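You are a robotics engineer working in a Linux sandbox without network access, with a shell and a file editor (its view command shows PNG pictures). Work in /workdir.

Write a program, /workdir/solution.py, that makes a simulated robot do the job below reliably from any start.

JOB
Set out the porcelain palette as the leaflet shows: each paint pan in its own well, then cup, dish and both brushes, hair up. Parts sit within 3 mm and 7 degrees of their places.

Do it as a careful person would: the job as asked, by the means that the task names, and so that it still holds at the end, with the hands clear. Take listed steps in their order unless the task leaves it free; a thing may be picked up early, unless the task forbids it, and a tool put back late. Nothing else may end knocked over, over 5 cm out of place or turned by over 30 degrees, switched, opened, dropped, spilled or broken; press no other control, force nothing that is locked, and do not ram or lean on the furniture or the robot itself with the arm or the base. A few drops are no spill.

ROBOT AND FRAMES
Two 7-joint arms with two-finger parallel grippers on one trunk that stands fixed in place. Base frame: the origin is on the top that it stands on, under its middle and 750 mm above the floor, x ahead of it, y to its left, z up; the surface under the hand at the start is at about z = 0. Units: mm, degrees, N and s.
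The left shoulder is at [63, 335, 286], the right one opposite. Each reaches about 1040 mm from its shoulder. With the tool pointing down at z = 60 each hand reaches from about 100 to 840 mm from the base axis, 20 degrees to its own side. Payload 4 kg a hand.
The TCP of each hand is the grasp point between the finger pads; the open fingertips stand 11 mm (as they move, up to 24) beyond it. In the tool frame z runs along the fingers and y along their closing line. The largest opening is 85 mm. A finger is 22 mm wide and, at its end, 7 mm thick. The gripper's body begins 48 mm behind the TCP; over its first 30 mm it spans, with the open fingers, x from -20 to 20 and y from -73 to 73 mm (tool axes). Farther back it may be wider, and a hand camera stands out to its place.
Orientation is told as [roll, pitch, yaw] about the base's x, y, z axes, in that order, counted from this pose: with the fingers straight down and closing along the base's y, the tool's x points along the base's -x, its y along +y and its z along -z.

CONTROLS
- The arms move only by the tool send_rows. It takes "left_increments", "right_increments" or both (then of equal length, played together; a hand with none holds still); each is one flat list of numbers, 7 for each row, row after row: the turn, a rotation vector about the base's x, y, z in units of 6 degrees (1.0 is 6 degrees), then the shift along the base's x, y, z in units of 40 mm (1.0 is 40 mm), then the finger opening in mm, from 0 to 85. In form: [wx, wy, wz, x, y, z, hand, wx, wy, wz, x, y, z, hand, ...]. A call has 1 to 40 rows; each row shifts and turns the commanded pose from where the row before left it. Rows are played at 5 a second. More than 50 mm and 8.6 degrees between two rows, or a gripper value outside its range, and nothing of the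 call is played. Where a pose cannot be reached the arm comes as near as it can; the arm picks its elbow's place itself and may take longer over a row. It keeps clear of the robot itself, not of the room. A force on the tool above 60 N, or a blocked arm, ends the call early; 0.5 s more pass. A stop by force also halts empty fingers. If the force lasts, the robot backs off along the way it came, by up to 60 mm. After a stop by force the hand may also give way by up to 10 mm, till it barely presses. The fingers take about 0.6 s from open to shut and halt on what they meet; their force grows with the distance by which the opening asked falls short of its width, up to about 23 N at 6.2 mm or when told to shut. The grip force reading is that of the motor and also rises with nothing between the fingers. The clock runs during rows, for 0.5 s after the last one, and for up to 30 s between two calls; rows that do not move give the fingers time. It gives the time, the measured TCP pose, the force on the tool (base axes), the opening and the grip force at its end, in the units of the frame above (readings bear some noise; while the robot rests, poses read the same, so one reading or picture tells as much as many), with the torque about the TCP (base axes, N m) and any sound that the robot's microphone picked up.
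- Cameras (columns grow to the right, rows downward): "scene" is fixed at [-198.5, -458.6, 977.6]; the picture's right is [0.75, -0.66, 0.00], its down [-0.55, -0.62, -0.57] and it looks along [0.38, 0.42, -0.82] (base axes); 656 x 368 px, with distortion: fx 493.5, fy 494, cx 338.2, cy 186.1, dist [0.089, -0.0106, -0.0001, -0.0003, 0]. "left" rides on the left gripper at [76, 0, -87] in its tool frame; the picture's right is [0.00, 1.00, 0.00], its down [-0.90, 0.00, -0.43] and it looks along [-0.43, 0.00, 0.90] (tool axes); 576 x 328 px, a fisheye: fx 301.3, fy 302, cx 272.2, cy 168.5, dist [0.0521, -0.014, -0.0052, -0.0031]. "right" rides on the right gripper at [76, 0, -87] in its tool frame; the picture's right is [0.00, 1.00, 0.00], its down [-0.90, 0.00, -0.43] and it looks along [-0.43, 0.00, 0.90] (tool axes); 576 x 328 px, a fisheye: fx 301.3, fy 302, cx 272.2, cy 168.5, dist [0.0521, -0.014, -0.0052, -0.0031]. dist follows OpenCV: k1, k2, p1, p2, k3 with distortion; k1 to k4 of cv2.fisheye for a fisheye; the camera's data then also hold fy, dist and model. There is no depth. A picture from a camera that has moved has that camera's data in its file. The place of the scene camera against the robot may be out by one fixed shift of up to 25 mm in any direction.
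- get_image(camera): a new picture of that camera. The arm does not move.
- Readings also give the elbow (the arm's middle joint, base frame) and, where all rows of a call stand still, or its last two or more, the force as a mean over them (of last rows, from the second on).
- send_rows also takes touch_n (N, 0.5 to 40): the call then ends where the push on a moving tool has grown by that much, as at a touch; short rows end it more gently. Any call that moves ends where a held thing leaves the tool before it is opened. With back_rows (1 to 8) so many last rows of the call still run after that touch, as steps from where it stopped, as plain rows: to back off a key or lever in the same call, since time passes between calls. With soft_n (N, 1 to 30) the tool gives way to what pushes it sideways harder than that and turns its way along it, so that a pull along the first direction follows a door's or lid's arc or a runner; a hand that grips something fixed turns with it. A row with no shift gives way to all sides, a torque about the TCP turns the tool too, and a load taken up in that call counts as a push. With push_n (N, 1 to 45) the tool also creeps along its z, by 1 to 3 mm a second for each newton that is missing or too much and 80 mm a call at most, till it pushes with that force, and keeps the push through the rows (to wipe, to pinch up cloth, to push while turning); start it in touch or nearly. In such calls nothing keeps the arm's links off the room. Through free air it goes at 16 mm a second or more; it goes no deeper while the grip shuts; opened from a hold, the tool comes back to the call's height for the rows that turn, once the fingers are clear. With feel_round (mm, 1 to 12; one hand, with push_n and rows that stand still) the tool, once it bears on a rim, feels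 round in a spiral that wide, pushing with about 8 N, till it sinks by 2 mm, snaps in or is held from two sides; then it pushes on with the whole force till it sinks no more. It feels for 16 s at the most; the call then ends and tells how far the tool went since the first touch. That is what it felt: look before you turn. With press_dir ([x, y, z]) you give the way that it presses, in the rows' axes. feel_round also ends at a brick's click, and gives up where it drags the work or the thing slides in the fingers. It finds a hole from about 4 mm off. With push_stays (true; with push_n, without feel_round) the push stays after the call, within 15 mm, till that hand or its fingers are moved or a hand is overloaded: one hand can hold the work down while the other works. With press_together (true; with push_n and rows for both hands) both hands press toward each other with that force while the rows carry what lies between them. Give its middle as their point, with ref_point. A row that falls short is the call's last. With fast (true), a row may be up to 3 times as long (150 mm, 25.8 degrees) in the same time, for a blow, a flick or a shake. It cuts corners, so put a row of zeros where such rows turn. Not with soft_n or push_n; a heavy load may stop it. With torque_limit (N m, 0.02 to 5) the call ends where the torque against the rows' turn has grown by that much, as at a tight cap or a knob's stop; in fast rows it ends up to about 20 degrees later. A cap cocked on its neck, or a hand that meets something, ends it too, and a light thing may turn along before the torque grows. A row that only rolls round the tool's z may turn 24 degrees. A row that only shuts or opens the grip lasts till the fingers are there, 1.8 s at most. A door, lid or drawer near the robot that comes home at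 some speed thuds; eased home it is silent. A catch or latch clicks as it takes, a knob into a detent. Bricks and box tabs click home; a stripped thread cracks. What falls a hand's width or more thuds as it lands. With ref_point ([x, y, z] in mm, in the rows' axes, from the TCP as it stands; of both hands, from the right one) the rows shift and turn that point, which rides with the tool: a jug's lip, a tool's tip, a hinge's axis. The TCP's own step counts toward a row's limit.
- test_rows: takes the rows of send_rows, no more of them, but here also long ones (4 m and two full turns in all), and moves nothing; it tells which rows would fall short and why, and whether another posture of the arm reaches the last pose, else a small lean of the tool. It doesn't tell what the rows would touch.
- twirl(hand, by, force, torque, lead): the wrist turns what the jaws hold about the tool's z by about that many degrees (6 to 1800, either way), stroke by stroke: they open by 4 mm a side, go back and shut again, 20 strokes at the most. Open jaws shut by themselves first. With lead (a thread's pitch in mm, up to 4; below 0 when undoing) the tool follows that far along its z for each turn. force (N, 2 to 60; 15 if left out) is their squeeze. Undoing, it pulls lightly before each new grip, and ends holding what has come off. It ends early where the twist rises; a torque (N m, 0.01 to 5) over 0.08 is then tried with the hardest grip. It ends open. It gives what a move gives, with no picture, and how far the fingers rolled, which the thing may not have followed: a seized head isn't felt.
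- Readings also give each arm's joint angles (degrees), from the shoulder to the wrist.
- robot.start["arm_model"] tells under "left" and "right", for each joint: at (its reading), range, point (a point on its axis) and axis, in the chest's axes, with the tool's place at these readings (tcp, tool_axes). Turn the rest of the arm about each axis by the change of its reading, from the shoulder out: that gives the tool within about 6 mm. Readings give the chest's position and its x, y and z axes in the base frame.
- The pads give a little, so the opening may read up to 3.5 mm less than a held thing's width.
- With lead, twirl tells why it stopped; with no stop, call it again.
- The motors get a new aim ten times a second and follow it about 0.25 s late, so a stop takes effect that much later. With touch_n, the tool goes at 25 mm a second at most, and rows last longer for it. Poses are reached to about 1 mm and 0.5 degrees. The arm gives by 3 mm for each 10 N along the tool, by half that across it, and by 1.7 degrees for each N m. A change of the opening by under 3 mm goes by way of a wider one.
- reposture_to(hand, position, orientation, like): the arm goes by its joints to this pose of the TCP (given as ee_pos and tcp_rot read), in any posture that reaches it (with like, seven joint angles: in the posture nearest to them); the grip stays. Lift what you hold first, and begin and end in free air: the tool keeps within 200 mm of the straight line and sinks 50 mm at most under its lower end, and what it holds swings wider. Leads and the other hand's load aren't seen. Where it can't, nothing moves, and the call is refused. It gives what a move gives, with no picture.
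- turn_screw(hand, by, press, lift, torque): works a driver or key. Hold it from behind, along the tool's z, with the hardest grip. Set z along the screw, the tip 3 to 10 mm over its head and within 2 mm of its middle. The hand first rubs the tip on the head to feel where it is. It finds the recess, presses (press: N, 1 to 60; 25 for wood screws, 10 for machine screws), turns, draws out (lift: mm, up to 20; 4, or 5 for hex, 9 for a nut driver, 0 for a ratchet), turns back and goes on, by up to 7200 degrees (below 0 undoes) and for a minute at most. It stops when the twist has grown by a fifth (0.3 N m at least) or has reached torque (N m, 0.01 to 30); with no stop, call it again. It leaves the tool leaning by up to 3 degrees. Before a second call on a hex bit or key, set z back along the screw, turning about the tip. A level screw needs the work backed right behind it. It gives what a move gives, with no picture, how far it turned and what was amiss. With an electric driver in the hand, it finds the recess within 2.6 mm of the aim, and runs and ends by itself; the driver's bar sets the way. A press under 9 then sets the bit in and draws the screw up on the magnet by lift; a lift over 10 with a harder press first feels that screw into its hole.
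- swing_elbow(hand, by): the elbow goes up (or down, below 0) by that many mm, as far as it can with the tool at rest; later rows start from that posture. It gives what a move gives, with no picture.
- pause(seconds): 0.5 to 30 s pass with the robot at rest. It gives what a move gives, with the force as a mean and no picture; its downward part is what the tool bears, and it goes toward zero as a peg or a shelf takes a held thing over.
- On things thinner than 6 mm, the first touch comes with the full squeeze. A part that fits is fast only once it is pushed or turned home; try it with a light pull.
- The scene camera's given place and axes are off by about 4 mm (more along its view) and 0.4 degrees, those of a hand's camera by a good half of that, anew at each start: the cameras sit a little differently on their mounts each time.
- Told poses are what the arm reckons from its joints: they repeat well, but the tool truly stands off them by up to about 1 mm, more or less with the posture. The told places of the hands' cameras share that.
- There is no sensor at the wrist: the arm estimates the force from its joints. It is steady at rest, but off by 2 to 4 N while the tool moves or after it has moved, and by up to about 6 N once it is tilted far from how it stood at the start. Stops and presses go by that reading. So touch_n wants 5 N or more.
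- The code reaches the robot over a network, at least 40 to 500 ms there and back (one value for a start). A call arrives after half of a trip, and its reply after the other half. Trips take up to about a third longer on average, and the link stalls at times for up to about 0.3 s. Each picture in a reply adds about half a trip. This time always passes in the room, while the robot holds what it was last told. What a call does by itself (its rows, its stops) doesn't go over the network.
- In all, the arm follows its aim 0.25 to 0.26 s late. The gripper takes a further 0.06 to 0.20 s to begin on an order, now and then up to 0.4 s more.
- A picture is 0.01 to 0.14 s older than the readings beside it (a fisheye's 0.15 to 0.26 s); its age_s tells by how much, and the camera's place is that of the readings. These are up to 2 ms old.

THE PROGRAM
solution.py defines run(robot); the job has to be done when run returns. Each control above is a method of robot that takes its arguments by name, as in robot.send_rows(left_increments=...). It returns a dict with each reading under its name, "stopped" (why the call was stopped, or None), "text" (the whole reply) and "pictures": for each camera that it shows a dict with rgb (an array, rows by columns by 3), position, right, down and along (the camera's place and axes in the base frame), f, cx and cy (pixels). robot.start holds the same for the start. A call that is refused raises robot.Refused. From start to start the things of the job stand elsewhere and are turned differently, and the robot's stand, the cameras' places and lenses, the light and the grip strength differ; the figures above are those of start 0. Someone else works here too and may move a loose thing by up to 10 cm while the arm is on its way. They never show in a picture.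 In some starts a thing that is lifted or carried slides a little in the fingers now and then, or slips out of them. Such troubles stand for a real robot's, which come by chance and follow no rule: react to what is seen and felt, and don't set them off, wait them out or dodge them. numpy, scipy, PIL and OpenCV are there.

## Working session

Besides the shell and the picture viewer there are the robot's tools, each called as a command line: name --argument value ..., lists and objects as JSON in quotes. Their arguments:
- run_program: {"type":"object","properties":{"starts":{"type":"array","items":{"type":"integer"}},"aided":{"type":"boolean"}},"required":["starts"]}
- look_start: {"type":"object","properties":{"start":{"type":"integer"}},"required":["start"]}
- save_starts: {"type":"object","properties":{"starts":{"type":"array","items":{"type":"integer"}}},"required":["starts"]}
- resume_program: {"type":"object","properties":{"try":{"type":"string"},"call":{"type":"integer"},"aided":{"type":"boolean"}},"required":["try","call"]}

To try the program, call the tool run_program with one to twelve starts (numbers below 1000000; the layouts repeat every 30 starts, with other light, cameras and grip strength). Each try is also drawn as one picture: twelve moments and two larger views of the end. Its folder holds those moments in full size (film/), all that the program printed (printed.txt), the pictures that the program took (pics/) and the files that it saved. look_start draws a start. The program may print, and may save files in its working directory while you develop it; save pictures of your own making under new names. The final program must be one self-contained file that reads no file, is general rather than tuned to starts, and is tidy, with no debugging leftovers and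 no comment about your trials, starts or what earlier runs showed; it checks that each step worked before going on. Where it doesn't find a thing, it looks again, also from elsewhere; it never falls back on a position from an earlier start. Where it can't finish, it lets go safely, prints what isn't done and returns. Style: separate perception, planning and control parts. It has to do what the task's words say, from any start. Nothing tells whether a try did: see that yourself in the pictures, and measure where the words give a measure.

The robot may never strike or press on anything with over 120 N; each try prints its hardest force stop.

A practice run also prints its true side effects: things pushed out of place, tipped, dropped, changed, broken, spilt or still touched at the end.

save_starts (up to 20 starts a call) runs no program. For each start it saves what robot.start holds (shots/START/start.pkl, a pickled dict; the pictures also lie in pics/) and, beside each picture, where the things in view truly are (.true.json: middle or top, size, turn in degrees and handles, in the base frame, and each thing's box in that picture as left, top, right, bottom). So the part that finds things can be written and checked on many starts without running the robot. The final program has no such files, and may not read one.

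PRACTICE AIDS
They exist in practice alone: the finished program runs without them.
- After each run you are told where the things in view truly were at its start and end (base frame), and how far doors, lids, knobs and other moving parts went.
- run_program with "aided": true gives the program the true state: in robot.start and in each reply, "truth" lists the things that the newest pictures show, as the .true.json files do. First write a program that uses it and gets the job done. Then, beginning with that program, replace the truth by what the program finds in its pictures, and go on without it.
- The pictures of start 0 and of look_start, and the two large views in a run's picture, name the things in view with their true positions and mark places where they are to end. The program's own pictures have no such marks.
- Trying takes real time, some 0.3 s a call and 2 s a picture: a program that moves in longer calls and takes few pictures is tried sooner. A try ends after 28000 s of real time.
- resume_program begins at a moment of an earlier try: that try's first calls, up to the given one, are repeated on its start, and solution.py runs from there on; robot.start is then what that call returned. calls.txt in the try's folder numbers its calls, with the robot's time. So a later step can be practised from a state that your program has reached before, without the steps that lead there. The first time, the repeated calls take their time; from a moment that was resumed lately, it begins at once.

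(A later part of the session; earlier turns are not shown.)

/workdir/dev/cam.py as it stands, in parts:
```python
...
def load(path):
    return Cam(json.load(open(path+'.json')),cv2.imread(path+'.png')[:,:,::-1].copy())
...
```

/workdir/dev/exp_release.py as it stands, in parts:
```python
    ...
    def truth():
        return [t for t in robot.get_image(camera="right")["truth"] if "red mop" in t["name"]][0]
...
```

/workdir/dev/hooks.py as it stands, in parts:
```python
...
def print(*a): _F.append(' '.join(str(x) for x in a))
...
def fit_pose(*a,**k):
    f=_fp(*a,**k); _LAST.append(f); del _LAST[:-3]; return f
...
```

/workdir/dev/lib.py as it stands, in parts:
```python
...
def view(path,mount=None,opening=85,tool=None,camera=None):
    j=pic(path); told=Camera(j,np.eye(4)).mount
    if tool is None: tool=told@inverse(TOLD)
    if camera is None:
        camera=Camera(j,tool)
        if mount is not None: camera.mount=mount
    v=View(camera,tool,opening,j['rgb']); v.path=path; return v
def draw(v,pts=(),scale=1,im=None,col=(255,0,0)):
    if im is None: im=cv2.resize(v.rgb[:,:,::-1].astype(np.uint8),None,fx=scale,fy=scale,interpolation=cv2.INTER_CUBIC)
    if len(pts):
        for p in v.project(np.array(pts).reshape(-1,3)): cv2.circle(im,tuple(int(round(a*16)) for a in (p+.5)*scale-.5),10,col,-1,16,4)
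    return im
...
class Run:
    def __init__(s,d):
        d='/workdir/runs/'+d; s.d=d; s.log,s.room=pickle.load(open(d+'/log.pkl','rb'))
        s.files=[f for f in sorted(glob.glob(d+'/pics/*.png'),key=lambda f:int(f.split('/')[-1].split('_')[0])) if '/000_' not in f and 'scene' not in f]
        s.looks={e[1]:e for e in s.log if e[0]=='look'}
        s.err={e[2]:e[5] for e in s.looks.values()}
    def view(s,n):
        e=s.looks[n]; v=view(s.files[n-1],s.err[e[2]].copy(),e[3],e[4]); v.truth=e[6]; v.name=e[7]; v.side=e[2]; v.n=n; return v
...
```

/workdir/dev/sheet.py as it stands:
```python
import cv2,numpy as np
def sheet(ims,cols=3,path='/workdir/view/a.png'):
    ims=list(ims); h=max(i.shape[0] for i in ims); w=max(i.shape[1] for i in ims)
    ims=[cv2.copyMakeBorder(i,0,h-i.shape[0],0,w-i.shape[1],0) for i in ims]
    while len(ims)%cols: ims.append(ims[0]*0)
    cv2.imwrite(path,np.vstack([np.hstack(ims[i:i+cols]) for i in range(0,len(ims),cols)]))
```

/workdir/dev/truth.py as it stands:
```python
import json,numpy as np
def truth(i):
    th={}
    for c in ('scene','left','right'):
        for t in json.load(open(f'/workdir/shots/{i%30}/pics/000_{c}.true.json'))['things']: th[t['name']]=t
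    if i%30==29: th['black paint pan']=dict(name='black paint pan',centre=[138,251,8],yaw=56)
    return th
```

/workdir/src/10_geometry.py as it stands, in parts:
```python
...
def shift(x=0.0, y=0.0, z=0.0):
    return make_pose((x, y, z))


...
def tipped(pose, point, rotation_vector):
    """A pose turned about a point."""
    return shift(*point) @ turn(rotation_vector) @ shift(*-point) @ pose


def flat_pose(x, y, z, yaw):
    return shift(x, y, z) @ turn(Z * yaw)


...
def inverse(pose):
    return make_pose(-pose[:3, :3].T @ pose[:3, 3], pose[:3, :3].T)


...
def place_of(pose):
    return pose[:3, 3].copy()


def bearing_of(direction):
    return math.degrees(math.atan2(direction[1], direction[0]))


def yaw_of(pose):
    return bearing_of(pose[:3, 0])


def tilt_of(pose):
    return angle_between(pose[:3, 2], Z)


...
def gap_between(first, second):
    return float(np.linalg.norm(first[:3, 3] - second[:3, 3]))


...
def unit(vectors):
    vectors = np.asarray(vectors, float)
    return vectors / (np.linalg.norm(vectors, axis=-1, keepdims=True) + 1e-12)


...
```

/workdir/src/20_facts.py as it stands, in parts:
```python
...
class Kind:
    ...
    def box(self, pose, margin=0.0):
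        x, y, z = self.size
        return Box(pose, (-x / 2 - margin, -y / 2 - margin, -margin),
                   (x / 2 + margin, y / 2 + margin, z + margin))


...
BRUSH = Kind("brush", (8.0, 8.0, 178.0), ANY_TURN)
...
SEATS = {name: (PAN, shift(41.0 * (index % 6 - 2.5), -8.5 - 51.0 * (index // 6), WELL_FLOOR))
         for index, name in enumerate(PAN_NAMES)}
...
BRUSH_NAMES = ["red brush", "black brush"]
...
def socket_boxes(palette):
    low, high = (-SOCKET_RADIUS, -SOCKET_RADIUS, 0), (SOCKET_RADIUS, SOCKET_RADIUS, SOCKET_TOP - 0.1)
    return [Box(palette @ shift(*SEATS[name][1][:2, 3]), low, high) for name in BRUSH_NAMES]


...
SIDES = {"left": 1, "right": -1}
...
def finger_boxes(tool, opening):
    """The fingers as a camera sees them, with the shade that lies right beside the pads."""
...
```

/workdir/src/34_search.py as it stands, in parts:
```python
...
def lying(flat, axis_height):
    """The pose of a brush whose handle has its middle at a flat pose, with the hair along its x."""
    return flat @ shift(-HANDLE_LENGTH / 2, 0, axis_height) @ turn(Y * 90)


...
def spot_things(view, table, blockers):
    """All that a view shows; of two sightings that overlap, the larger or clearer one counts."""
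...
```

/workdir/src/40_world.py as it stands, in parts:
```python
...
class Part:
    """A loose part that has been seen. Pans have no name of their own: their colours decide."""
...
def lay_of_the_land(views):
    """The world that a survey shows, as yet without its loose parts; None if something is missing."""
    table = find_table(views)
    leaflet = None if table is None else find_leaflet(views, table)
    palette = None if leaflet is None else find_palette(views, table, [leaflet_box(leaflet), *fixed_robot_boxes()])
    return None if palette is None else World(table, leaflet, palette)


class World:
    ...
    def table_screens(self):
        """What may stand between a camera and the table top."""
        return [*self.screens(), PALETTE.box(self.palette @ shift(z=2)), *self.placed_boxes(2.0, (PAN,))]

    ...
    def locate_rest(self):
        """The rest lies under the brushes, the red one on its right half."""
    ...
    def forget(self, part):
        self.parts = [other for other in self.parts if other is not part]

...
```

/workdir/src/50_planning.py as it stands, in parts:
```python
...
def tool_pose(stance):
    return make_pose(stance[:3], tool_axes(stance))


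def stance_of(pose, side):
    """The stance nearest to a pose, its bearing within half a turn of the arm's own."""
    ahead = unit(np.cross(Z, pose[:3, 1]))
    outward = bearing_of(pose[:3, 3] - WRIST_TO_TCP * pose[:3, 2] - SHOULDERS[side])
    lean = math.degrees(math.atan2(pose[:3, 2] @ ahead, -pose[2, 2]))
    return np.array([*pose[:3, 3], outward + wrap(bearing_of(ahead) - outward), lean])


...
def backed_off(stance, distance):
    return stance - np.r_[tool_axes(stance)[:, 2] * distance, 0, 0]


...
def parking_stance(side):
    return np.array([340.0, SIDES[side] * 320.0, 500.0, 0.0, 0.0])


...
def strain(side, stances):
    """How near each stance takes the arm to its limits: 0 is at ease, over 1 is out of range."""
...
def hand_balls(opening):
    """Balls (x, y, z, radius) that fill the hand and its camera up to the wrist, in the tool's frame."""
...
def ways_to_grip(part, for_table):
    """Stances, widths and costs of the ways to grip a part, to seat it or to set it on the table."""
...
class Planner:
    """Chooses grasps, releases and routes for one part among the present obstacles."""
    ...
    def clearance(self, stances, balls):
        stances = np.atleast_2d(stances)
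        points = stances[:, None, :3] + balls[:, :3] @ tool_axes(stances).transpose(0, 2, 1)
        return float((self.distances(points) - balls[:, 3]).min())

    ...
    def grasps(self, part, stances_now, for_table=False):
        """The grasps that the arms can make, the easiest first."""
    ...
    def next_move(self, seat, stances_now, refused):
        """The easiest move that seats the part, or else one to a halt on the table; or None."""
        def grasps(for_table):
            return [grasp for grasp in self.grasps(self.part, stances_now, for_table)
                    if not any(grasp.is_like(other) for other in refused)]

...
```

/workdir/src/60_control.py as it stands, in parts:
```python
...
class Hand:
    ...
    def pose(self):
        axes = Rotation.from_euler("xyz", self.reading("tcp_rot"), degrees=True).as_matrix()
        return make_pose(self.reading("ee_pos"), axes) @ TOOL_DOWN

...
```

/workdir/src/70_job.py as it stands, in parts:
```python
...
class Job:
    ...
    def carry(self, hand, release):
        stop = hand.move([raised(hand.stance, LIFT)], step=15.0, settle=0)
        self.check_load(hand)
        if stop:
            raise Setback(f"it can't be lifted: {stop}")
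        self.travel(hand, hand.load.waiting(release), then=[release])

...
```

```bash
cd /workdir; cat > dev/measure.py <<'E'
import sys,numpy as np
# per start: number | palette x y yaw | 12 pans x y z yaw | cup x y z | dish x y z yaw | red brush x y z
seats=[(41*(i%6-2.5),-8.5-51*(i//6),17) for i in range(12)]+[(-92,51.5,35),(-18,51.5,20),(56,51.5,105)]
for line in sys.stdin:
    if not line.strip(): continue
    f=[np.array(p.split(),float) for p in line.split('|')]; n=int(f[0][0]); px,py,pw=f[1]; T=f[2:]; assert len(T)==15,(n,len(T))
    def offs(w,dx=0,dy=0):
        c,s=np.cos(np.radians(w)),np.sin(np.radians(w))
        return np.array([t[:3]-(px+dx+c*x-s*y,py+dy+s*x+c*y,z) for t,(x,y,z) in zip(T,seats)])
    w=min(pw+np.linspace(-.5,.5,21),key=lambda w:(offs(w)[:14]**2).sum())  # the told turn is rounded to a degree
    d=np.linalg.norm(offs(w),axis=1)
    yaw=max([abs((t[3]-w+90)%180-90) for t in T[:12]]+[abs((T[13][3]-w+45)%90-45)])
    print(n,'pans %.1f cup %.1f dish %.1f red brush %.1f mm; turn %.1f deg'%(d[:12].max(),*d[12:],yaw),'OK' if d.max()<3 and yaw<7 else 'FAIL')
E
python3 dev/measure.py <<'E'
100|381 136 -175|482 152 17 5|442 149 17 -175|401 146 17 -175|360 143 17 -175|319 139 17 5|278 136 17 -175|478 204 17 -175|437 200 17 4|397 196 17 5|355 193 17 5|315 190 17 5|274 186 17 5|477 92 35|404 86 20 -175|329 80 105
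101|319 38 174|421 36 17 174|380 40 17 -6|340 44 17 174|299 49 17 -6|259 53 17 -6|217 57 17 -6|427 87 17 -6|386 91 17 -6|345 95 17 -6|304 100 17 174|264 104 17 -5|223 108 17 174|405 -23 35|332 -15 20 84|258 -7 105
102|215 34 -178|317 47 17 2|276 45 17 -177|235 43 17 2|194 42 17 2|154 39 17 -178|112 38 17 2|315 97 17 2|274 95 17 -177|234 94 17 -178|192 92 17 -178|151 90 17 2|110 89 17 3|309 -14 35|235 -17 20 92|161 -20 105
103|189 -160 177|292 -157 17 -3|251 -155 17 -3|210 -153 17 -3|169 -151 17 -3|128 -148 17 -3|87 -147 17 178|294 -106 17 177|253 -104 17 177|213 -102 17 -3|172 -100 17 -2|130 -98 17 177|90 -95 17 -2|279 -217 35|205 -213 20 87|131 -209 105
104|387 35 -114|421 132 17 67|405 94 17 66|388 56 17 66|371 19 17 -114|354 -18 17 66|338 -56 17 -114|375 152 17 -114|358 115 17 -114|341 77 17 66|324 40 17 66|308 2 17 66|292 -35 17 -113|472 98 35|442 30 20 66|412 -37 105
105|319 110 -90|311 213 17 90|311 172 17 90|311 131 17 -90|311 89 17 -90|311 49 17 90|311 7 17 -90|260 212 17 90|260 172 17 -90|260 130 17 90|260 89 17 90|260 48 17 -90|260 7 17 -90|370 202 35|371 128 20 -180|371 55 105
106|378 60 -87|365 161 17 92|367 121 17 -88|369 80 17 -88|371 39 17 93|372 -2 17 -88|374 -43 17 92|314 159 17 -87|316 119 17 -88|318 78 17 -88|319 37 17 -88|322 -5 17 -87|323 -46 17 -88|425 153 35|429 80 20 2|432 7 105
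107|369 10 -90|361 112 17 -90|361 71 17 90|361 30 17 -90|361 -10 17 90|361 -52 17 90|361 -93 17 90|310 112 17 90|310 71 17 -90|310 30 17 90|310 -10 17 -90|310 -51 17 -90|310 -93 17 -90|421 102 35|421 28 20 -90|421 -45 105
108|383 131 -92|378 233 17 87|376 192 17 -93|375 152 17 88|374 110 17 -92|372 69 17 88|370 29 17 87|327 235 17 -92|326 195 17 -92|324 154 17 87|323 113 17 -92|321 72 17 -92|319 31 17 87|438 220 35|435 147 20 -2|432 73 105
109|354 -69 -94|352 34 17 87|350 -7 17 86|347 -48 17 86|345 -89 17 87|342 -130 17 86|339 -171 17 86|301 37 17 -93|299 -4 17 -94|297 -45 17 86|294 -86 17 87|291 -127 17 86|288 -168 17 87|411 20 35|407 -54 20 -94|403 -128 105
110|368 8 -97|372 110 17 -97|367 70 17 -97|362 29 17 83|357 -11 17 83|351 -52 17 -97|346 -92 17 83|322 117 17 83|317 76 17 -97|311 36 17 83|307 -5 17 -98|301 -45 17 -97|295 -86 17 83|430 93 35|421 19 20 83|412 -54 105
111|412 -67 -90|403 35 17 91|403 -6 17 90|404 -47 17 91|404 -87 17 -89|404 -129 17 91|405 -170 17 91|352 35 17 91|352 -6 17 90|353 -47 17 90|353 -88 17 -90|353 -129 17 91|353 -170 17 90|463 26 35|464 -49 20 91|464 -123 105
E
ls runs/032_start100/film; python3 -c "
from PIL import Image; print(Image.open('/workdir/runs/032_start100/film.png').size)"
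```

```text
100 pans 1.1 cup 0.3 dish 0.8 red brush 0.5 mm; turn 0.8 deg OK
101 pans 1.1 cup 0.5 dish 0.3 red brush 0.5 mm; turn 0.8 deg OK
102 pans 1.3 cup 0.3 dish 0.3 red brush 0.3 mm; turn 0.7 deg OK
103 pans 0.9 cup 1.1 dish 0.9 red brush 0.7 mm; turn 0.9 deg OK
104 pans 1.3 cup 0.7 dish 0.9 red brush 0.6 mm; turn 0.9 deg OK
105 pans 0.9 cup 0.4 dish 0.5 red brush 1.0 mm; turn 0.1 deg OK
106 pans 1.1 cup 1.3 dish 0.5 red brush 0.6 mm; turn 0.6 deg OK
107 pans 0.7 cup 0.5 dish 0.5 red brush 1.1 mm; turn 0.0 deg OK
108 pans 1.2 cup 1.0 dish 0.2 red brush 0.3 mm; turn 0.8 deg OK
109 pans 1.1 cup 0.4 dish 0.5 red brush 1.1 mm; turn 0.6 deg OK
110 pans 1.0 cup 0.8 dish 0.5 red brush 0.1 mm; turn 0.7 deg OK
111 pans 0.8 cup 0.6 dish 0.8 red brush 0.4 mm; turn 0.6 deg OK
00_0s.png
01_36s.png
02_77s.png
03_104s.png
04_146s.png
05_207s.png
06_260s.png
07_364s.png
08_453s.png
09_569s.png
10_790s.png
11_848s.png
(1280, 1000)
```

View /workdir/runs/032_start100/film.png

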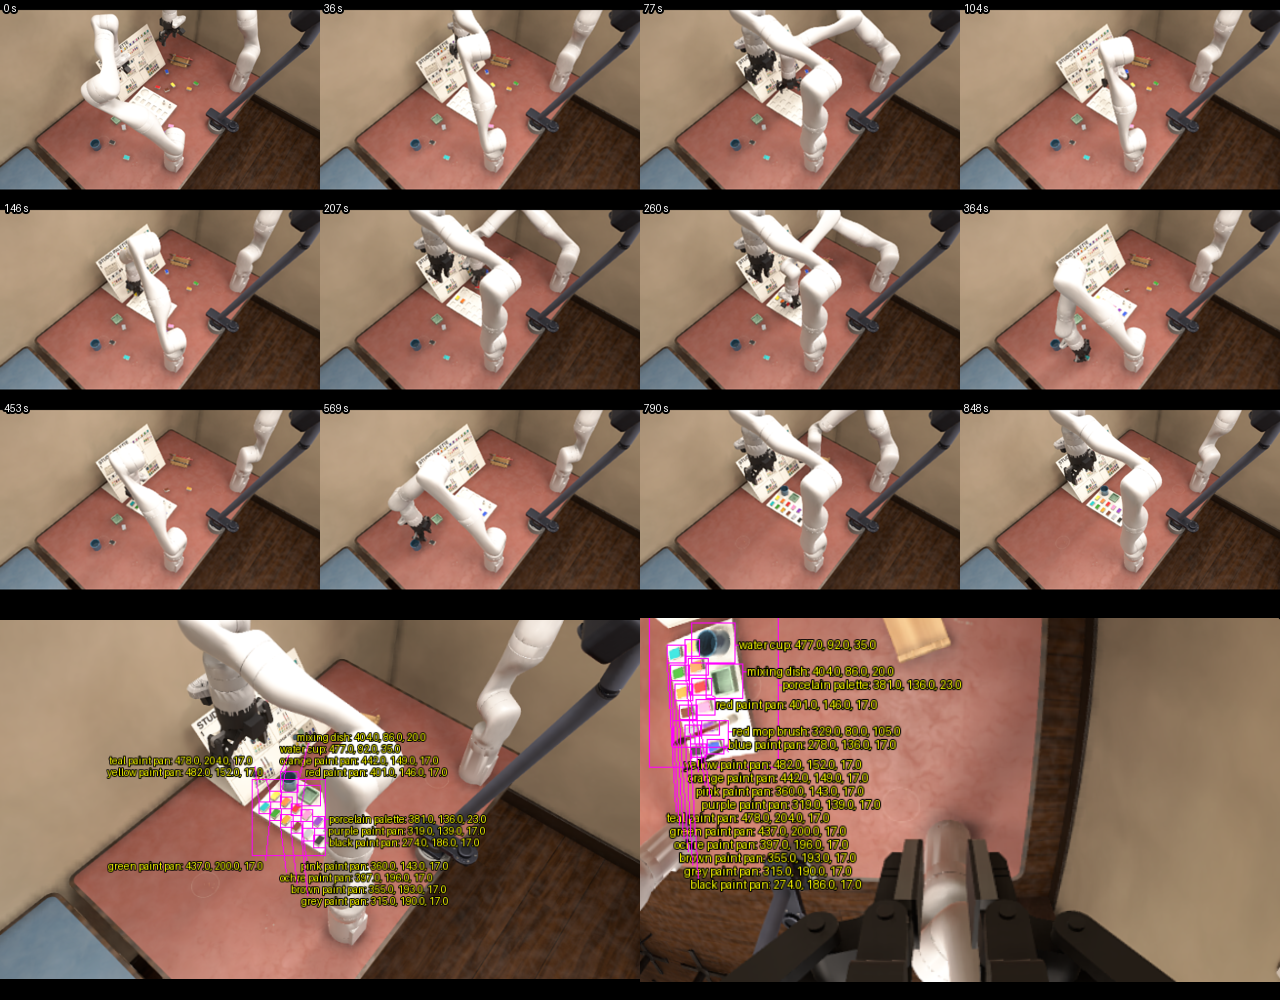

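```bash
cd /workdir; grep -c "no hand can" runs/0{14,15,23,25,30,31}_start*/log.txt | grep -v ":0"; tail -62 runs/032_start100/calls.txt | awk '{printf "%s %s %s; ",$1,$2,$4}'; echo; sed -n '/^red brush/,$p' runs/025_start40/log.txt | grep -v seating | cut -c1-330 | head -40
```

```text
409 724.2 get_image; 410 725.4 test_rows; 411 730.8 send_rows; 412 731.1 get_image; 413 732.0 test_rows; 414 735.5 send_rows; 415 736.1 test_rows; 416 739.9 send_rows; 417 740.1 get_image; 418 740.6 test_rows; 419 744.4 send_rows; 420 744.6 get_image; 421 745.0 test_rows; 422 748.8 send_rows; 423 751.4 reposture_to; 424 754.1 reposture_to; 425 754.5 test_rows; 426 758.9 send_rows; 427 759.1 get_image; 428 763.1 test_rows; 429 767.5 send_rows; 430 768.6 send_rows; 431 771.5 send_rows; 432 773.2 send_rows; 433 775.0 send_rows; 434 775.3 test_rows; 435 778.5 send_rows; 436 779.8 send_rows; 437 783.9 send_rows; 438 786.3 send_rows; 439 787.9 send_rows; 440 789.9 send_rows; 441 790.4 test_rows; 442 792.3 send_rows; 443 792.6 get_image; 444 793.5 test_rows; 445 796.5 send_rows; 446 797.8 send_rows; 447 800.5 send_rows; 448 802.4 send_rows; 449 802.7 get_image; 450 804.6 send_rows; 451 804.9 test_rows; 452 810.9 send_rows; 453 811.2 get_image; 454 813.5 send_rows; 455 814.8 send_rows; 456 819.9 send_rows; 457 822.3 send_rows; 458 823.9 send_rows; 459 825.9 send_rows; 460 826.1 get_image; 461 826.8 test_rows; 462 831.6 send_rows; 463 832.0 test_rows; 464 835.8 send_rows; 465 836.1 get_image; 466 836.6 test_rows; 467 841.0 send_rows; 468 841.3 get_image; 469 844.0 test_rows; 470 847.4 send_rows; 
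red brush 563.6
red brush: it isn't where it was seen
   pick right [ 470.85 -299.67   36.78   19.64  -30.  ] 30.0 pic 87 j3 -11.6
   gripped pic 88 w 8.1 d [-0.66 -0.    0.33] [-0.    0.01  0.  ] 9 10 true-est [ 0.19 -0.29 -0.05] tilt 90
   over seat pic 89 w 8.1 d [ 0.14 -0.27 -0.1 ] [ 0. -0.  0.] 8 10 true-est [-0.29  0.3  -0.16] tilt 0
   pal 210 237 209 237 [-0.17  0.36  0.55 -0.01  0.04 -0.05]
   touch [-0.19  0.43 -0.42 -0.14  0.01]
   placed pic 90 (array([ 0.54,  0.22, 89.3 ]), 0)
black brush 606.1
   pick right [ 452.45 -253.37   43.37   19.61  -22.  ] 30.0 pic 91 j3 -45.9
   gripped pic 92 w 8.1 d [-0.47  0.01  0.19] [-0. -0. -0.] 10 10
   pick right [338.66 -89.13  27.48   1.06 -30.  ] 30.0 pic 93 j3 -46.6
   gripped pic 94 w 8.1 d [-0.53  0.02  0.29] [-0.  0.  0.] 7 10
   over seat pic 95 w 8.1 d [ 0.25  0.27 -0.56] [-0. -0.  0.] 5 10
   pal 248 310 248 310 [-0.04 -0.29  0.71 -0.03  0.05 -0.01]
   touch [-0.13  0.02 -0.54  0.22  0.31]
   placed pic 96 None
review 679.3
   pal 363 390 371 398 [ 0.3  -0.95 -0.08  0.02 -0.   -0.04]
The palette is set out.
END 698.6 16 cpu 34
```

```bash
cd /workdir/dev; cat > brushes.py <<'E'
# brushes.py RUN "start x y yaw" ... : measures both brushes in the last pictures of unaided runs
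from lib import *
run=sys.argv[1]; tiles=[]
for spec in sys.argv[2:]:
    n,x,y,w=spec.split(); P=flat_pose(float(x),float(y),0,float(w))
    files=[f for f in sorted(glob.glob(f'/workdir/runs/{run}_start{n}/pics/*.png'),key=lambda f:int(f.split('/')[-1].split('_')[0])) if 'scene' not in f][-22:]
    res={b:[] for b in BRUSH_NAMES}
    for f in files:
        v=view(f,opening=85)
        if gap_between(v.pose,P)>480: continue
        scr=socket_boxes(P)+[SEATS[k][0].box(P@SEATS[k][1],2) for k in ('cup','dish',*BRUSH_NAMES)]
        for op in (85,17):
            v.fingers=finger_boxes(v.tool,op)
            fp=fit_pose(v,partial(palette_shape,list(SEATS)),P,(6,6,5,0.6,0.6,2),(16,10,5,3,2),scr)
            if fp.support>0.6 and fp.agreeing>120: break
        else: continue
        for b in BRUSH_NAMES:
            seat=fp.pose@SEATS[b][1]; aside=unit(np.cross(Z,v.eye-place_of(seat)))
            fits=[fit_pose(v,brush_shape,tipped(seat,place_of(seat),np.cross(Z,aside)*a),(0.5,0.5,4,1.5,1.5,0.01),(10,6,4,2.5),socket_boxes(fp.pose)) for a in (0,-2.2,2.2)]
            ft=max(fits,key=lambda f:f.agreeing)
            if ft.agreeing>=36 and ft.support>0.7:
                off=carry(inverse(seat)@ft.pose,Z*89)-Z*89
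                res[b].append((float(np.linalg.norm(off[:2])),float(off[2]),tilt_of(inverse(seat)@ft.pose),f,v,seat))
    print(n,*[f"| {b}: {len(r)} views, middle off {np.median([e[0] for e in r]):.1f} mm (last {r[-1][0]:.1f}), z {np.median([e[1] for e in r]):+.1f}, lean {np.median([e[2] for e in r]):.1f}" if r else f'| {b}: none' for b,r in res.items()])
    if res['black brush']:
        e=res['black brush'][-1]; im=draw(e[4],carry(e[5],[Z*h for h in (30,89,124.6,148,178)]),1,col=(0,255,0)); cv2.putText(im,n,(5,18),0,0.6,(0,255,255),2); tiles.append(im)
tiles+=[tiles[0]*0]*(-len(tiles)%3); cv2.imwrite('/workdir/view/a.png',np.vstack([np.hstack(tiles[i:i+3]) for i in range(0,len(tiles),3)]))
E
python3 brushes.py 032 "100 381 136 -175" "101 319 38 174" "102 215 34 -178" "103 189 -160 177" "104 387 35 -114" "105 319 110 -90" "106 378 60 -87" "107 369 10 -90" "108 383 131 -92" "109 354 -69 -94" "110 368 8 -97" "111 412 -67 -90"
```

```text
100 | red brush: 5 views, middle off 0.8 mm (last 0.2), z +0.4, lean 0.4 | black brush: 3 views, middle off 0.6 mm (last 0.6), z +0.5, lean 0.2
101 | red brush: 6 views, middle off 0.5 mm (last 0.5), z +0.1, lean 0.3 | black brush: 3 views, middle off 0.3 mm (last 0.3), z +0.1, lean 0.2
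102 | red brush: 5 views, middle off 0.9 mm (last 1.2), z +0.6, lean 0.5 | black brush: 2 views, middle off 0.6 mm (last 0.6), z +0.4, lean 0.3
103 | red brush: 3 views, middle off 0.7 mm (last 0.5), z +0.3, lean 0.4 | black brush: 3 views, middle off 1.2 mm (last 0.5), z +0.1, lean 0.8
104 | red brush: 3 views, middle off 0.7 mm (last 0.2), z -0.2, lean 0.5 | black brush: 3 views, middle off 0.9 mm (last 1.7), z -0.5, lean 0.6
105 | red brush: 2 views, middle off 0.6 mm (last 0.5), z -0.4, lean 0.4 | black brush: 2 views, middle off 0.7 mm (last 0.2), z -0.4, lean 0.5
106 | red brush: 5 views, middle off 1.3 mm (last 0.8), z -0.1, lean 0.8 | black brush: 5 views, middle off 1.1 mm (last 3.2), z -0.0, lean 0.6
107 | red brush: 3 views, middle off 2.6 mm (last 1.1), z +1.9, lean 0.8 | black brush: 3 views, middle off 1.6 mm (last 0.5), z +0.2, lean 1.0
108 | red brush: 4 views, middle off 1.0 mm (last 0.8), z -0.5, lean 0.7 | black brush: 2 views, middle off 1.1 mm (last 0.7), z +0.3, lean 0.7
109 | red brush: 6 views, middle off 1.0 mm (last 0.6), z +1.0, lean 0.2 | black brush: 3 views, middle off 0.7 mm (last 0.2), z +0.3, lean 0.4
110 | red brush: 2 views, middle off 0.8 mm (last 1.0), z -0.8, lean 0.5 | black brush: 2 views, middle off 0.8 mm (last 0.8), z -0.5, lean 0.5
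111 | red brush: 5 views, middle off 0.9 mm (last 0.9), z -0.1, lean 0.4 | black brush: 2 views, middle off 1.1 mm (last 1.2), z +1.5, lean 0.7
```

View /workdir/view/a.png

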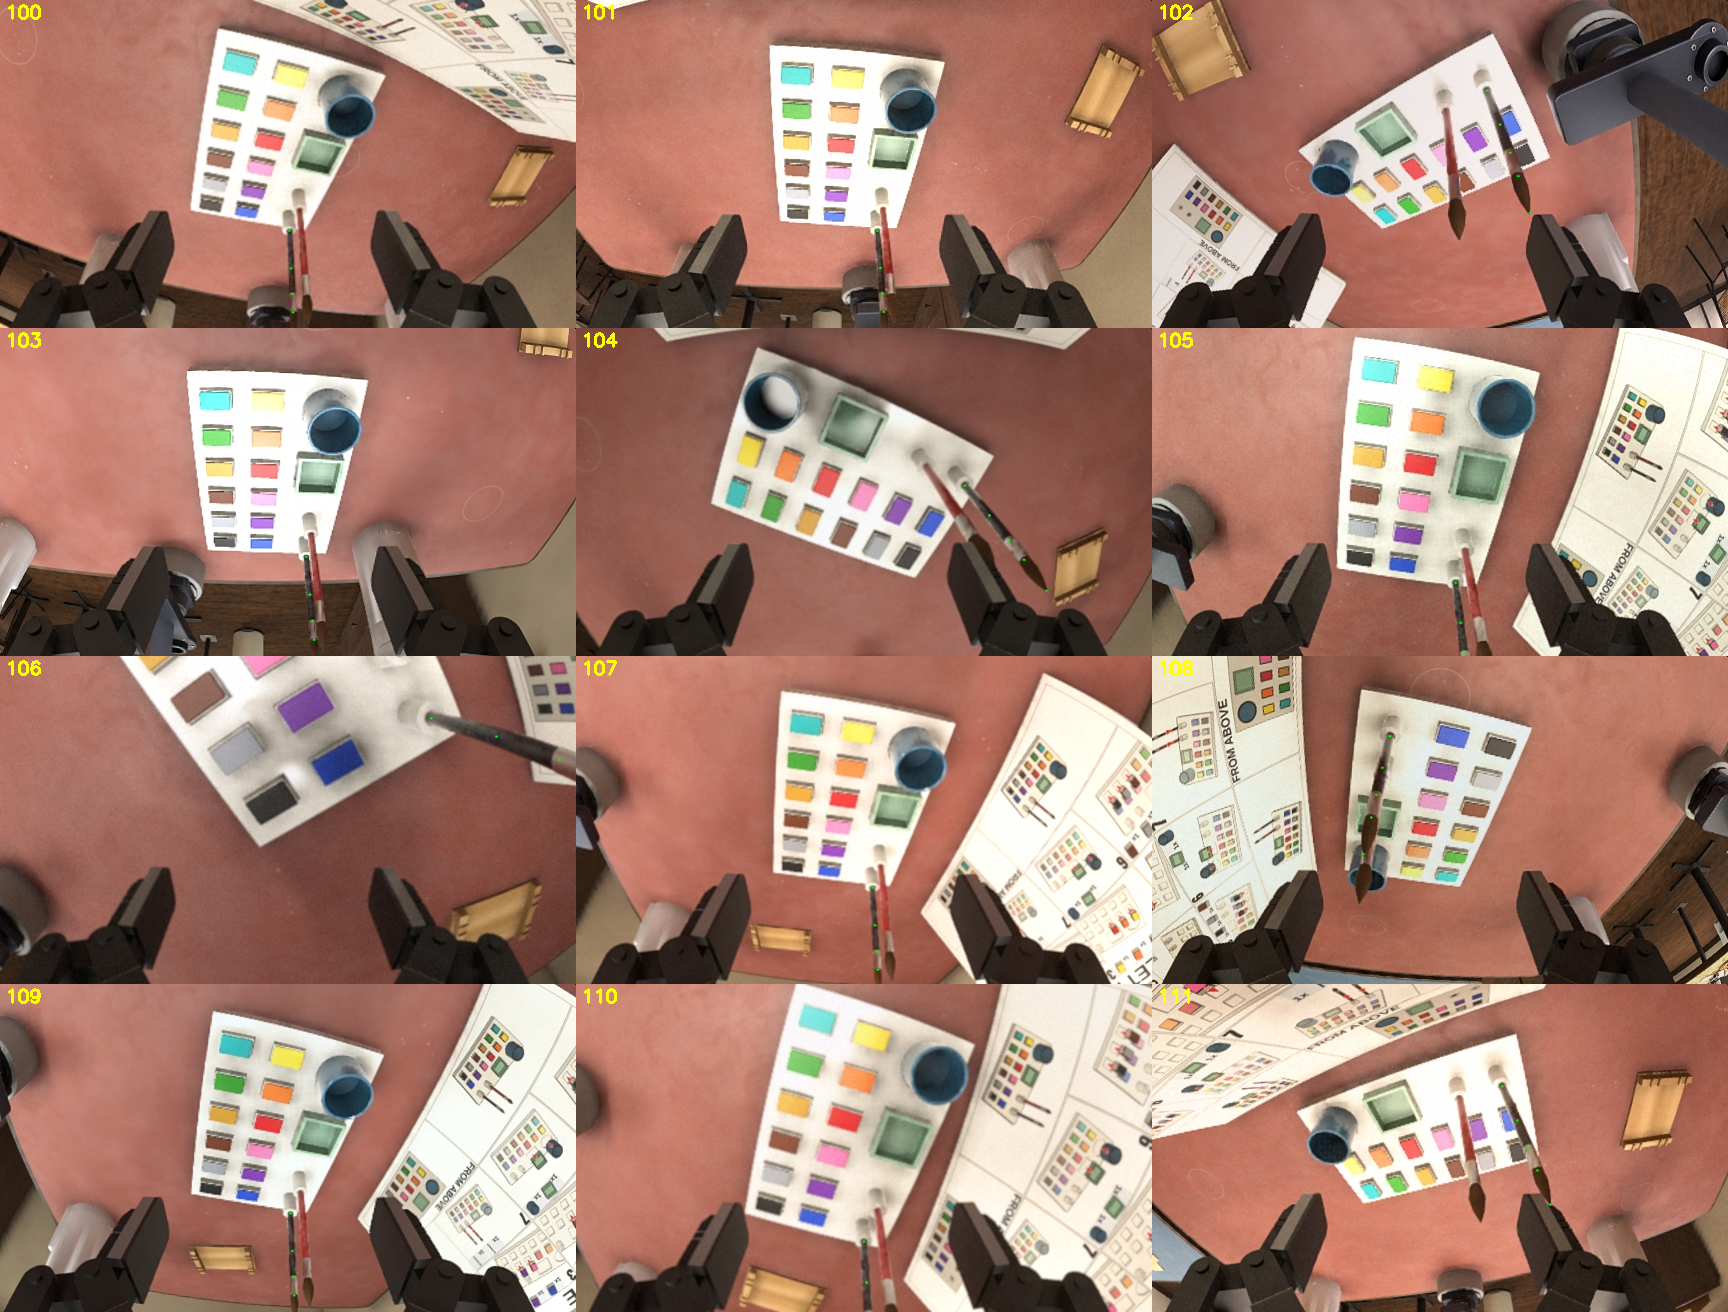

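```bash
cd /workdir; ls dev; ls runs/032_start100/pics | grep png | tail -22 | tr '\n' ' '; cat dev/truth.py; sed -n 385,410p runs/032_start100/calls.txt | awk '{printf "%s %s %s; ",$1,$2,$4}'; cat dev/t_plan.py 2>/dev/null | head -50
```

```text
ba.py
ba2.py
brief.py
brushes.py
build.py
cam.py
check.py
colfit.py
collect.py
colors.pkl
colors.py
drops.py
e1.py
e_post.py
ed.py
endsheet.py
exp.py
exp_release.py
explore_base.py
frozen_v1.py
hooks.py
lib.py
lint.py
measure.py
mont.py
seat.pkl
seatdata.py
sheet.py
t_brush.py
t_cal.py
t_crop.py
t_felt.py
t_held.py
t_plan.py
t_prior.py
t_prof.py
t_reach.py
t_reg.py
t_room.py
t_seat.py
t_slide.py
t_spot.py
t_stuck.py
t_weak.py
t_x.py
truth.py
404_left.png 407_left.png 410_left.png 415_left.png 419_left.png 426_left.png 429_left.png 432_left.png 437_right.png 443_right.png 448_right.png 455_right.png 458_right.png 463_right.png 466_right.png 474_right.png 491_right.png 497_right.png 501_right.png 508_right.png 514_left.png 517_left.png import json,numpy as np
def truth(i):
    th={}
    for c in ('scene','left','right'):
        for t in json.load(open(f'/workdir/shots/{i%30}/pics/000_{c}.true.json'))['things']: th[t['name']]=t
    if i%30==29: th['black paint pan']=dict(name='black paint pan',centre=[138,251,8],yaw=56)
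    return th
385 675.8 test_rows; 386 680.2 send_rows; 387 680.6 get_image; 388 683.9 test_rows; 389 687.2 send_rows; 390 687.6 test_rows; 391 691.6 send_rows; 392 691.8 get_image; 393 692.8 test_rows; 394 695.2 send_rows; 395 696.4 send_rows; 396 699.3 send_rows; 397 701.1 send_rows; 398 701.4 get_image; 399 703.3 send_rows; 400 703.6 test_rows; 401 709.2 send_rows; 402 709.5 get_image; 403 711.7 send_rows; 404 713.1 send_rows; 405 718.0 send_rows; 406 720.4 send_rows; 407 722.0 send_rows; 408 723.9 send_rows; 409 724.2 get_image; 410 725.4 test_rows; from lib import *
def world_of(st):
    th=truth(st); p=th['porcelain palette']
    try: table,foot,_=pickle.load(open(f'/workdir/runs/006_start{st}/room.pkl','rb'))
    except Exception:
        c=carry(flat_pose(*p['centre'][:2],0,p['yaw']),PALETTE_FOOT[:,0]); table=(np.array([0,min(t['centre'][1] for t in th.values())-130]),np.array([730,800])); foot=shift(max(c[:,0].max()+10,540),p['centre'][1]*0)
    W=World(table,foot,flat_pose(*p['centre'][:2],0,p['yaw'])); P={}
    for n,(k,_) in SEATS.items():
        if k is BRUSH:
            t=th.get('red mop brush'); f=flat_pose(*t['centre'][:2],0,t['yaw']+90)@shift(62.5-89,50*(n[0]=='b')); pose=lying(f,20)
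        else:
            t=th.get({'cup':'water cup','dish':'mixing dish'}.get(n,n.replace(' pan',' paint pan')))
            if t is None: continue
            pose=flat_pose(*t['centre'][:2],0,t['yaw'])
        P[n]=Part(k,pose,n,100,3,np.zeros(12)); W.parts.append(P[n])
    W.locate_rest(); return W,P
def one(st):
    try: W,P=world_of(st)
    except Exception as e: return f'{st} skip {e}'
    now={s:parking_stance(s) for s in SIDES}; out=[]; t0=time.time()
    for n,part in P.items():
        for k in range(3):
            m=Planner(W,part).next_move(W.seat(n),now,[])
            if m is None: out.append(f'[{n} NONE {part.pose[:2,3]}]'); break
            g,r=m.grasp,m.release
            if not m.seats:
                out.append(f'[{n} STAGE {g.side[0]}{g.stance[4]:.0f}]'); part.pose=tool_pose(r)@g.held; continue
            if part.kind is BRUSH: out.append(f'{g.side[0]}{g.stance[4]:.0f}>{r[3]:.0f}/{strain(g.side,r)[0]:.1f}')
            elif abs(g.stance[4])>1: out.append(f'{g.side[0]}{g.stance[4]:.0f}')
            now={s:parking_stance(s) for s in SIDES}; now[g.side]=m.course[-1]; break
        W.forget(part); W.placed.append(n)
        if m and part.kind is BRUSH and next(Planner(W).routes(g.side,m.course[-1],parking_stance(g.side),hand_balls(17)),None) is None: out.append('[NOPARK]')
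    return f'{st} {time.time()-t0:.0f}s '+' '.join(out)
if __name__=='__main__':
    from multiprocessing import Pool
    for r in Pool(2).map(one,range(30)): print(r)
```

```bash
cd /workdir/dev; cat > t_x.py <<'E'
from lib import *
files=[f for f in sorted(glob.glob('/workdir/runs/032_start100/pics/*.png'),key=lambda f:int(f.split('/')[-1].split('_')[0])) if '/000_' not in f and 'scene' not in f]
views=[view(f) for f in files[:10]]
W=lay_of_the_land(views); print(W.table,W.leaflet[:2,3],yaw_of(W.leaflet))
W.palette=flat_pose(381,136,0,-175.3); W.placed=list(SEATS)[:15]
now={s:parking_stance(s) for s in SIDES}
for f in files[-14:-7]:
    v=view(f)
    for s in spot_things(v,W.table,W.table_screens()):
        if s.kind is BRUSH and s.name=='black brush':
            W.parts=[Part(BRUSH,s.pose,s.name,100,3)]; W.locate_rest(); P=Planner(W,W.parts[0])
            g=P.grasps(W.parts[0],now); gt=P.grasps(W.parts[0],now,True); m=P.next_move(W.seat(s.name),now,[])
            print(f[-13:],s.pose[:3,3],round(bearing_of(s.pose[:3,2]),1),round(s.distance),len(g),len(gt),m and m.seats)
            last=W.parts[0]
for ft in (False,True):
    for st,w,c in ways_to_grip(last,ft):
        for side in ('right',):
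            s=stance_of(tool_pose(st),side); way=np.array([backed_off(s,d) for d in (0,8,20,40,70)])
            print(ft,s.round(),'strain %.2f'%strain(side,way).max(),[round(P.clearance(way,hand_balls(8+2*g)),1) for g in (11,4.5)])
pickle.dump((W.table,W.leaflet),open('/tmp/room100.pkl','wb'))
E
python3 t_x.py
```

```text
(array([   0., -488.]), array([727., 712.])) [537.  25.] 0.0
437_right.png [ 385.93 -277.3    20.  ] 19.5 279 0 1 False
458_right.png [ 385.45 -277.02   20.  ] 19.9 276 0 1 False
463_right.png [ 385.45 -276.47   20.  ] 20.1 242 0 1 False
466_right.png [ 385.33 -276.59   20.  ] 19.6 294 0 1 False
False [ 452. -253.   37.   20.  -30.] strain 0.00 [-20.6, -20.6]
False [ 451. -253.   37.   20.  -22.] strain 0.00 [0.2, 0.2]
False [ 455. -252.   36.   20.  -38.] strain 0.25 [-36.1, -36.1]
False [ 457. -251.   35.   20.  -45.] strain 0.82 [-56.7, -56.7]
False [ 452. -253.   37. -160.   30.] strain 1.50 [4.6, 3.8]
False [ 451. -253.   37. -160.   22.] strain 1.50 [4.4, 3.6]
False [ 455. -252.   36. -160.   38.] strain 1.50 [-16.1, -16.1]
False [ 457. -251.   35. -160.   45.] strain 1.49 [-56.7, -56.7]
True [ 452. -253.   43.   20.  -30.] strain 0.00 [-18.5, -18.5]
True [ 451. -253.   43.   20.  -22.] strain 0.00 [2.4, 2.4]
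True [ 455. -252.   43.   20.  -38.] strain 0.29 [-33.3, -33.3]
True [ 457. -251.   42.   20.  -45.] strain 0.85 [-53.4, -53.4]
True [ 452. -253.   43. -160.   30.] strain 1.50 [11.1, 10.3]
True [ 451. -253.   43. -160.   22.] strain 1.50 [10.9, 10.1]
True [ 455. -252.   43. -160.   38.] strain 1.50 [-11.9, -11.9]
True [ 457. -251.   42. -160.   45.] strain 1.49 [-52.8, -52.8]
```

```bash
cd /workdir; grep -h MOVED runs/0{13,14,15,23,25,30,31}_start*/log.txt | grep -v "paint pan" | cut -c1-140; echo; grep -h MOVED runs/0{13,14,15,23,25,30,31}_start*/log.txt | grep -c "paint pan"; cd dev; cat > t_mc.py <<'E'
from lib import *
import os
ROOM={}
for d in sorted(glob.glob('/workdir/runs/0[123][0-9]_start*/log.pkl')):
    d=os.path.dirname(d); k=int(d.split('start')[1])%30
    if int(os.path.basename(d)[:3]) in (14,15,16,23,25,30,31): ROOM[k]=pickle.load(open(d+'/log.pkl','rb'))[1]
def world_of(st,rng,noise=1.0):
    th=truth(st); p=th['porcelain palette']; table,foot,_=ROOM[st]
    table=tuple(c+rng.normal(0,3*noise,2) for c in table); foot=foot@flat_pose(*rng.normal(0,3*noise,2),0,rng.normal(0,0.7*noise))
    W=World(table,foot,flat_pose(*(p['centre'][:2]+rng.normal(0,noise,2)),0,p['yaw'])); P={}
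    for n,(k,_) in SEATS.items():
        if k is BRUSH:
            t=th.get('red mop brush'); f=flat_pose(*t['centre'][:2],0,t['yaw']+90)@shift(62.5-89,50*(n[0]=='b')); pose=lying(f,20)
        else:
            t=th.get({'cup':'water cup','dish':'mixing dish'}.get(n,n.replace(' pan',' paint pan')))
            pose=flat_pose(*t['centre'][:2],0,t['yaw'])
        P[n]=Part(k,shift(*rng.normal(0,noise,2))@pose,n,100,3,np.zeros(12)); W.parts.append(P[n])
    W.locate_rest(); return W,P
def solve(W,part,n):
    now={s:parking_stance(s) for s in SIDES}
    for k in range(3):
        m=Planner(W,part).next_move(W.seat(n),now,[])
        if m is None: return 'NONE'
        if m.seats: return '' if k==0 else 'halt'
        part.pose=tool_pose(m.release)@m.grasp.held
    return 'LOOP'
def one(a):
    st,seed=a; rng=np.random.default_rng(seed*100+st); W,P=world_of(st,rng,1.5); out=[]
    for n,part in P.items():
        r=solve(W,part,n)
        if r: out.append((st,n,r))
        W.forget(part); W.placed.append(n)
    return out
if __name__=='__main__':
    from multiprocessing import Pool; from collections import Counter
    print(sorted(set(range(30))-set(ROOM)))
    c=Counter(e for r in Pool(2).map(one,[(s,k) for s in sorted(ROOM) for k in range(int(sys.argv[1]))],1) for e in r)
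    for k in sorted(c): print(k,c[k])
E
time OMP_NUM_THREADS=1 python3 t_mc.py 6
```

```text
   MOVED pic 12 porcelain palette [388.0, 62.0, 23.0] -91.0 -> [366.0, 139.0, 23.0] -92.0 0
   MOVED pic 411 water cup [421.0, 235.0, 40.0] -83.0 -> [395.0, -77.0, 25.0] -82.0 0
   MOVED pic 12 porcelain palette [374.0, -15.0, 23.0] -96.0 -> [346.0, 37.0, 23.0] -96.0 0
   MOVED pic 12 porcelain palette [374.0, -24.0, 23.0] 75.0 -> [380.0, 5.0, 23.0] 76.0 0
   MOVED pic 25 water cup [344.0, 70.0, 25.0] 159.0 -> [289.0, 115.0, 25.0] 165.0 0

28
[]
(0, 'black pan', 'halt') 6
(6, 'purple pan', 'halt') 6
(10, 'black brush', 'NONE') 1
(10, 'black brush', 'halt') 2
(12, 'black brush', 'halt') 6
(13, 'black brush', 'halt') 6
(13, 'red brush', 'halt') 6
(15, 'orange pan', 'halt') 6
(17, 'red pan', 'NONE') 2
(18, 'orange pan', 'halt') 6
(22, 'orange pan', 'NONE') 1
(23, 'grey pan', 'halt') 6
(28, 'black pan', 'halt') 6
(29, 'teal pan', 'NONE') 1
(29, 'teal pan', 'halt') 1
real	2m38.991s
user	5m7.001s
sys	0m1.339s
```

```bash
cd /workdir/dev; cat > t_x.py <<'E'
from t_mc import *
from collections import defaultdict
R=defaultdict(list)
for d in sorted(glob.glob('/workdir/runs/0[123][0-9]_start*/log.pkl')):
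    d=os.path.dirname(d); k=int(d.split('start')[1])%30
    if int(os.path.basename(d)[:3]) in (13,14,15,16,23,25,30,31):
        r=pickle.load(open(d+'/log.pkl','rb'))[1]
        if r: R[k].append((round(r[1][0,3]),round(r[1][1,3]),round(yaw_of(r[1]))))
for k in sorted(R): print(k,*R[k],end=' | ')
print()
def margin(W,part):
    P=Planner(W,part); best=[]
    for (st,w,c),side in itertools.product(ways_to_grip(part,True),SIDES):
        s=stance_of(tool_pose(st),side); way=np.array([backed_off(s,d) for d in (0,8,20,40,70)])
        e=strain(side,way).max()
        if e<=1: best.append((round(P.clearance(way,hand_balls(w+9)),1),side[0],round(s[3]),round(s[4]),w,round(e,2)))
    return sorted(best,reverse=True)[:4]
for st in range(30):
    W,P=world_of(st,np.random.default_rng(0),0)
    for n,part in P.items():
        t=W.table; ob=W.obstacles
        W.obstacles=lambda apart_from=None:ob(apart_from)[1:]
        m=margin(W,part); del W.obstacles
        if not m or m[0][0]<9 and (part.kind is not BRUSH or m[0][0]<5): print(st,n,part.pose[:2,3],round(yaw_of(part.pose)),m)
        W.forget(part); W.placed.append(n)
E
OMP_NUM_THREADS=1 python3 t_x.py | sed 's/np.float64//g'
```

```text
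0 (513, -71, 0) (510, -68, 0) (510, -71, 0) | 1 (522, 127, 0) (519, 127, 0) | 2 (525, 61, -2) (531, 64, -2) (528, 67, -2) | 3 (540, -41, 0) (543, -41, 0) (540, -41, 0) | 4 (543, -41, 0) (543, -41, 0) | 5 (540, -140, 0) (540, -143, 0) (540, -143, 0) (540, -143, 0) | 6 (489, 115, 0) (492, 112, 0) (489, 115, 0) | 7 (543, 61, 0) (540, 61, 0) | 8 (489, 10, 0) (489, 13, 0) | 9 (486, 22, 0) (486, 22, 0) | 10 (540, 25, 0) (537, 25, 0) | 11 (516, 88, -2) (516, 88, -2) | 12 (534, 46, 0) (534, 49, 0) | 13 (540, -140, 0) (537, -140, 0) | 14 (540, 10, 0) (540, 10, 0) (540, 10, 0) | 15 (486, 115, 0) (489, 115, 0) | 16 (537, 64, 0) (537, 61, 0) | 17 (540, 13, 0) (537, 10, 0) | 18 (525, 76, 2) (525, 76, 2) | 19 (531, -11, -2) (537, -8, -2) | 20 (489, 10, 0) (489, 10, 0) | 21 (528, -26, 2) (528, -26, 2) | 22 (540, -41, 0) (540, -41, 0) (537, -44, 0) | 23 (531, 67, 0) (537, 67, 0) | 24 (540, -41, 0) (537, -44, 0) | 25 (489, 10, 0) (489, 10, 0) | 26 (543, -44, 0) (543, -41, 0) | 27 (537, 76, 0) (534, 76, 0) | 28 (486, 166, 0) (489, 169, 0) | 29 (543, 61, 0) (540, 64, -2) | 
0 black pan [ 76. 241.] -14 [(7.1, 'r', 166, 50, 32.0, (0.48)), (5.0, 'r', 166, 40, 32.0, (0.33)), (5.0, 'r', -14, -40, 32.0, (0.12)), (2.9, 'l', -104, -35, 21.0, (0.86))]
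10 black brush [ 386.45 -277.39] 20 [(1.6, 'r', 20, -22, 8.0, (0.0)), (-19.4, 'r', 20, -30, 8.0, (0.0)), (-34.0, 'r', 20, -38, 8.0, (0.29)), (-54.0, 'r', 20, -45, 8.0, (0.85))]
17 red pan [ 503. -147.] -47 [(8.1, 'l', 43, 40, 21.0, (0.8)), (8.1, 'l', -137, -40, 21.0, (0.8)), (7.1, 'l', 43, 35, 21.0, (0.69)), (7.1, 'l', -137, -35, 21.0, (0.69))]
18 orange pan [107. 260.] -21 [(7.7, 'r', 159, 50, 32.0, (0.44)), (5.8, 'r', -21, -20, 32.0, (0.26)), (5.7, 'r', -21, -35, 32.0, (0.22)), (5.7, 'l', -111, -40, 21.0, (0.92))]
20 blue pan [ 456. -172.] 33 [(7.9, 'l', 33, 50, 32.0, (0.56)), (6.1, 'r', -57, 40, 21.0, (0.75)), (6.1, 'l', -57, 40, 21.0, (0.38)), (5.9, 'l', 33, 40, 32.0, (0.35))]
22 orange pan [506.  21.] -20 [(7.7, 'r', -20, 40, 32.0, (0.41)), (6.6, 'r', -20, 35, 32.0, (0.24)), (6.6, 'l', -20, 35, 32.0, (0.78)), (6.1, 'r', -20, 50, 32.0, (0.67))]
29 teal pan [ 56. 252.] 143 [(4.1, 'r', 53, 50, 21.0, (0.98)), (2.7, 'r', 233, -40, 21.0, (0.76)), (2.7, 'l', -127, -40, 21.0, (0.97)), (2.2, 'r', 233, -20, 21.0, (0.9))]
```

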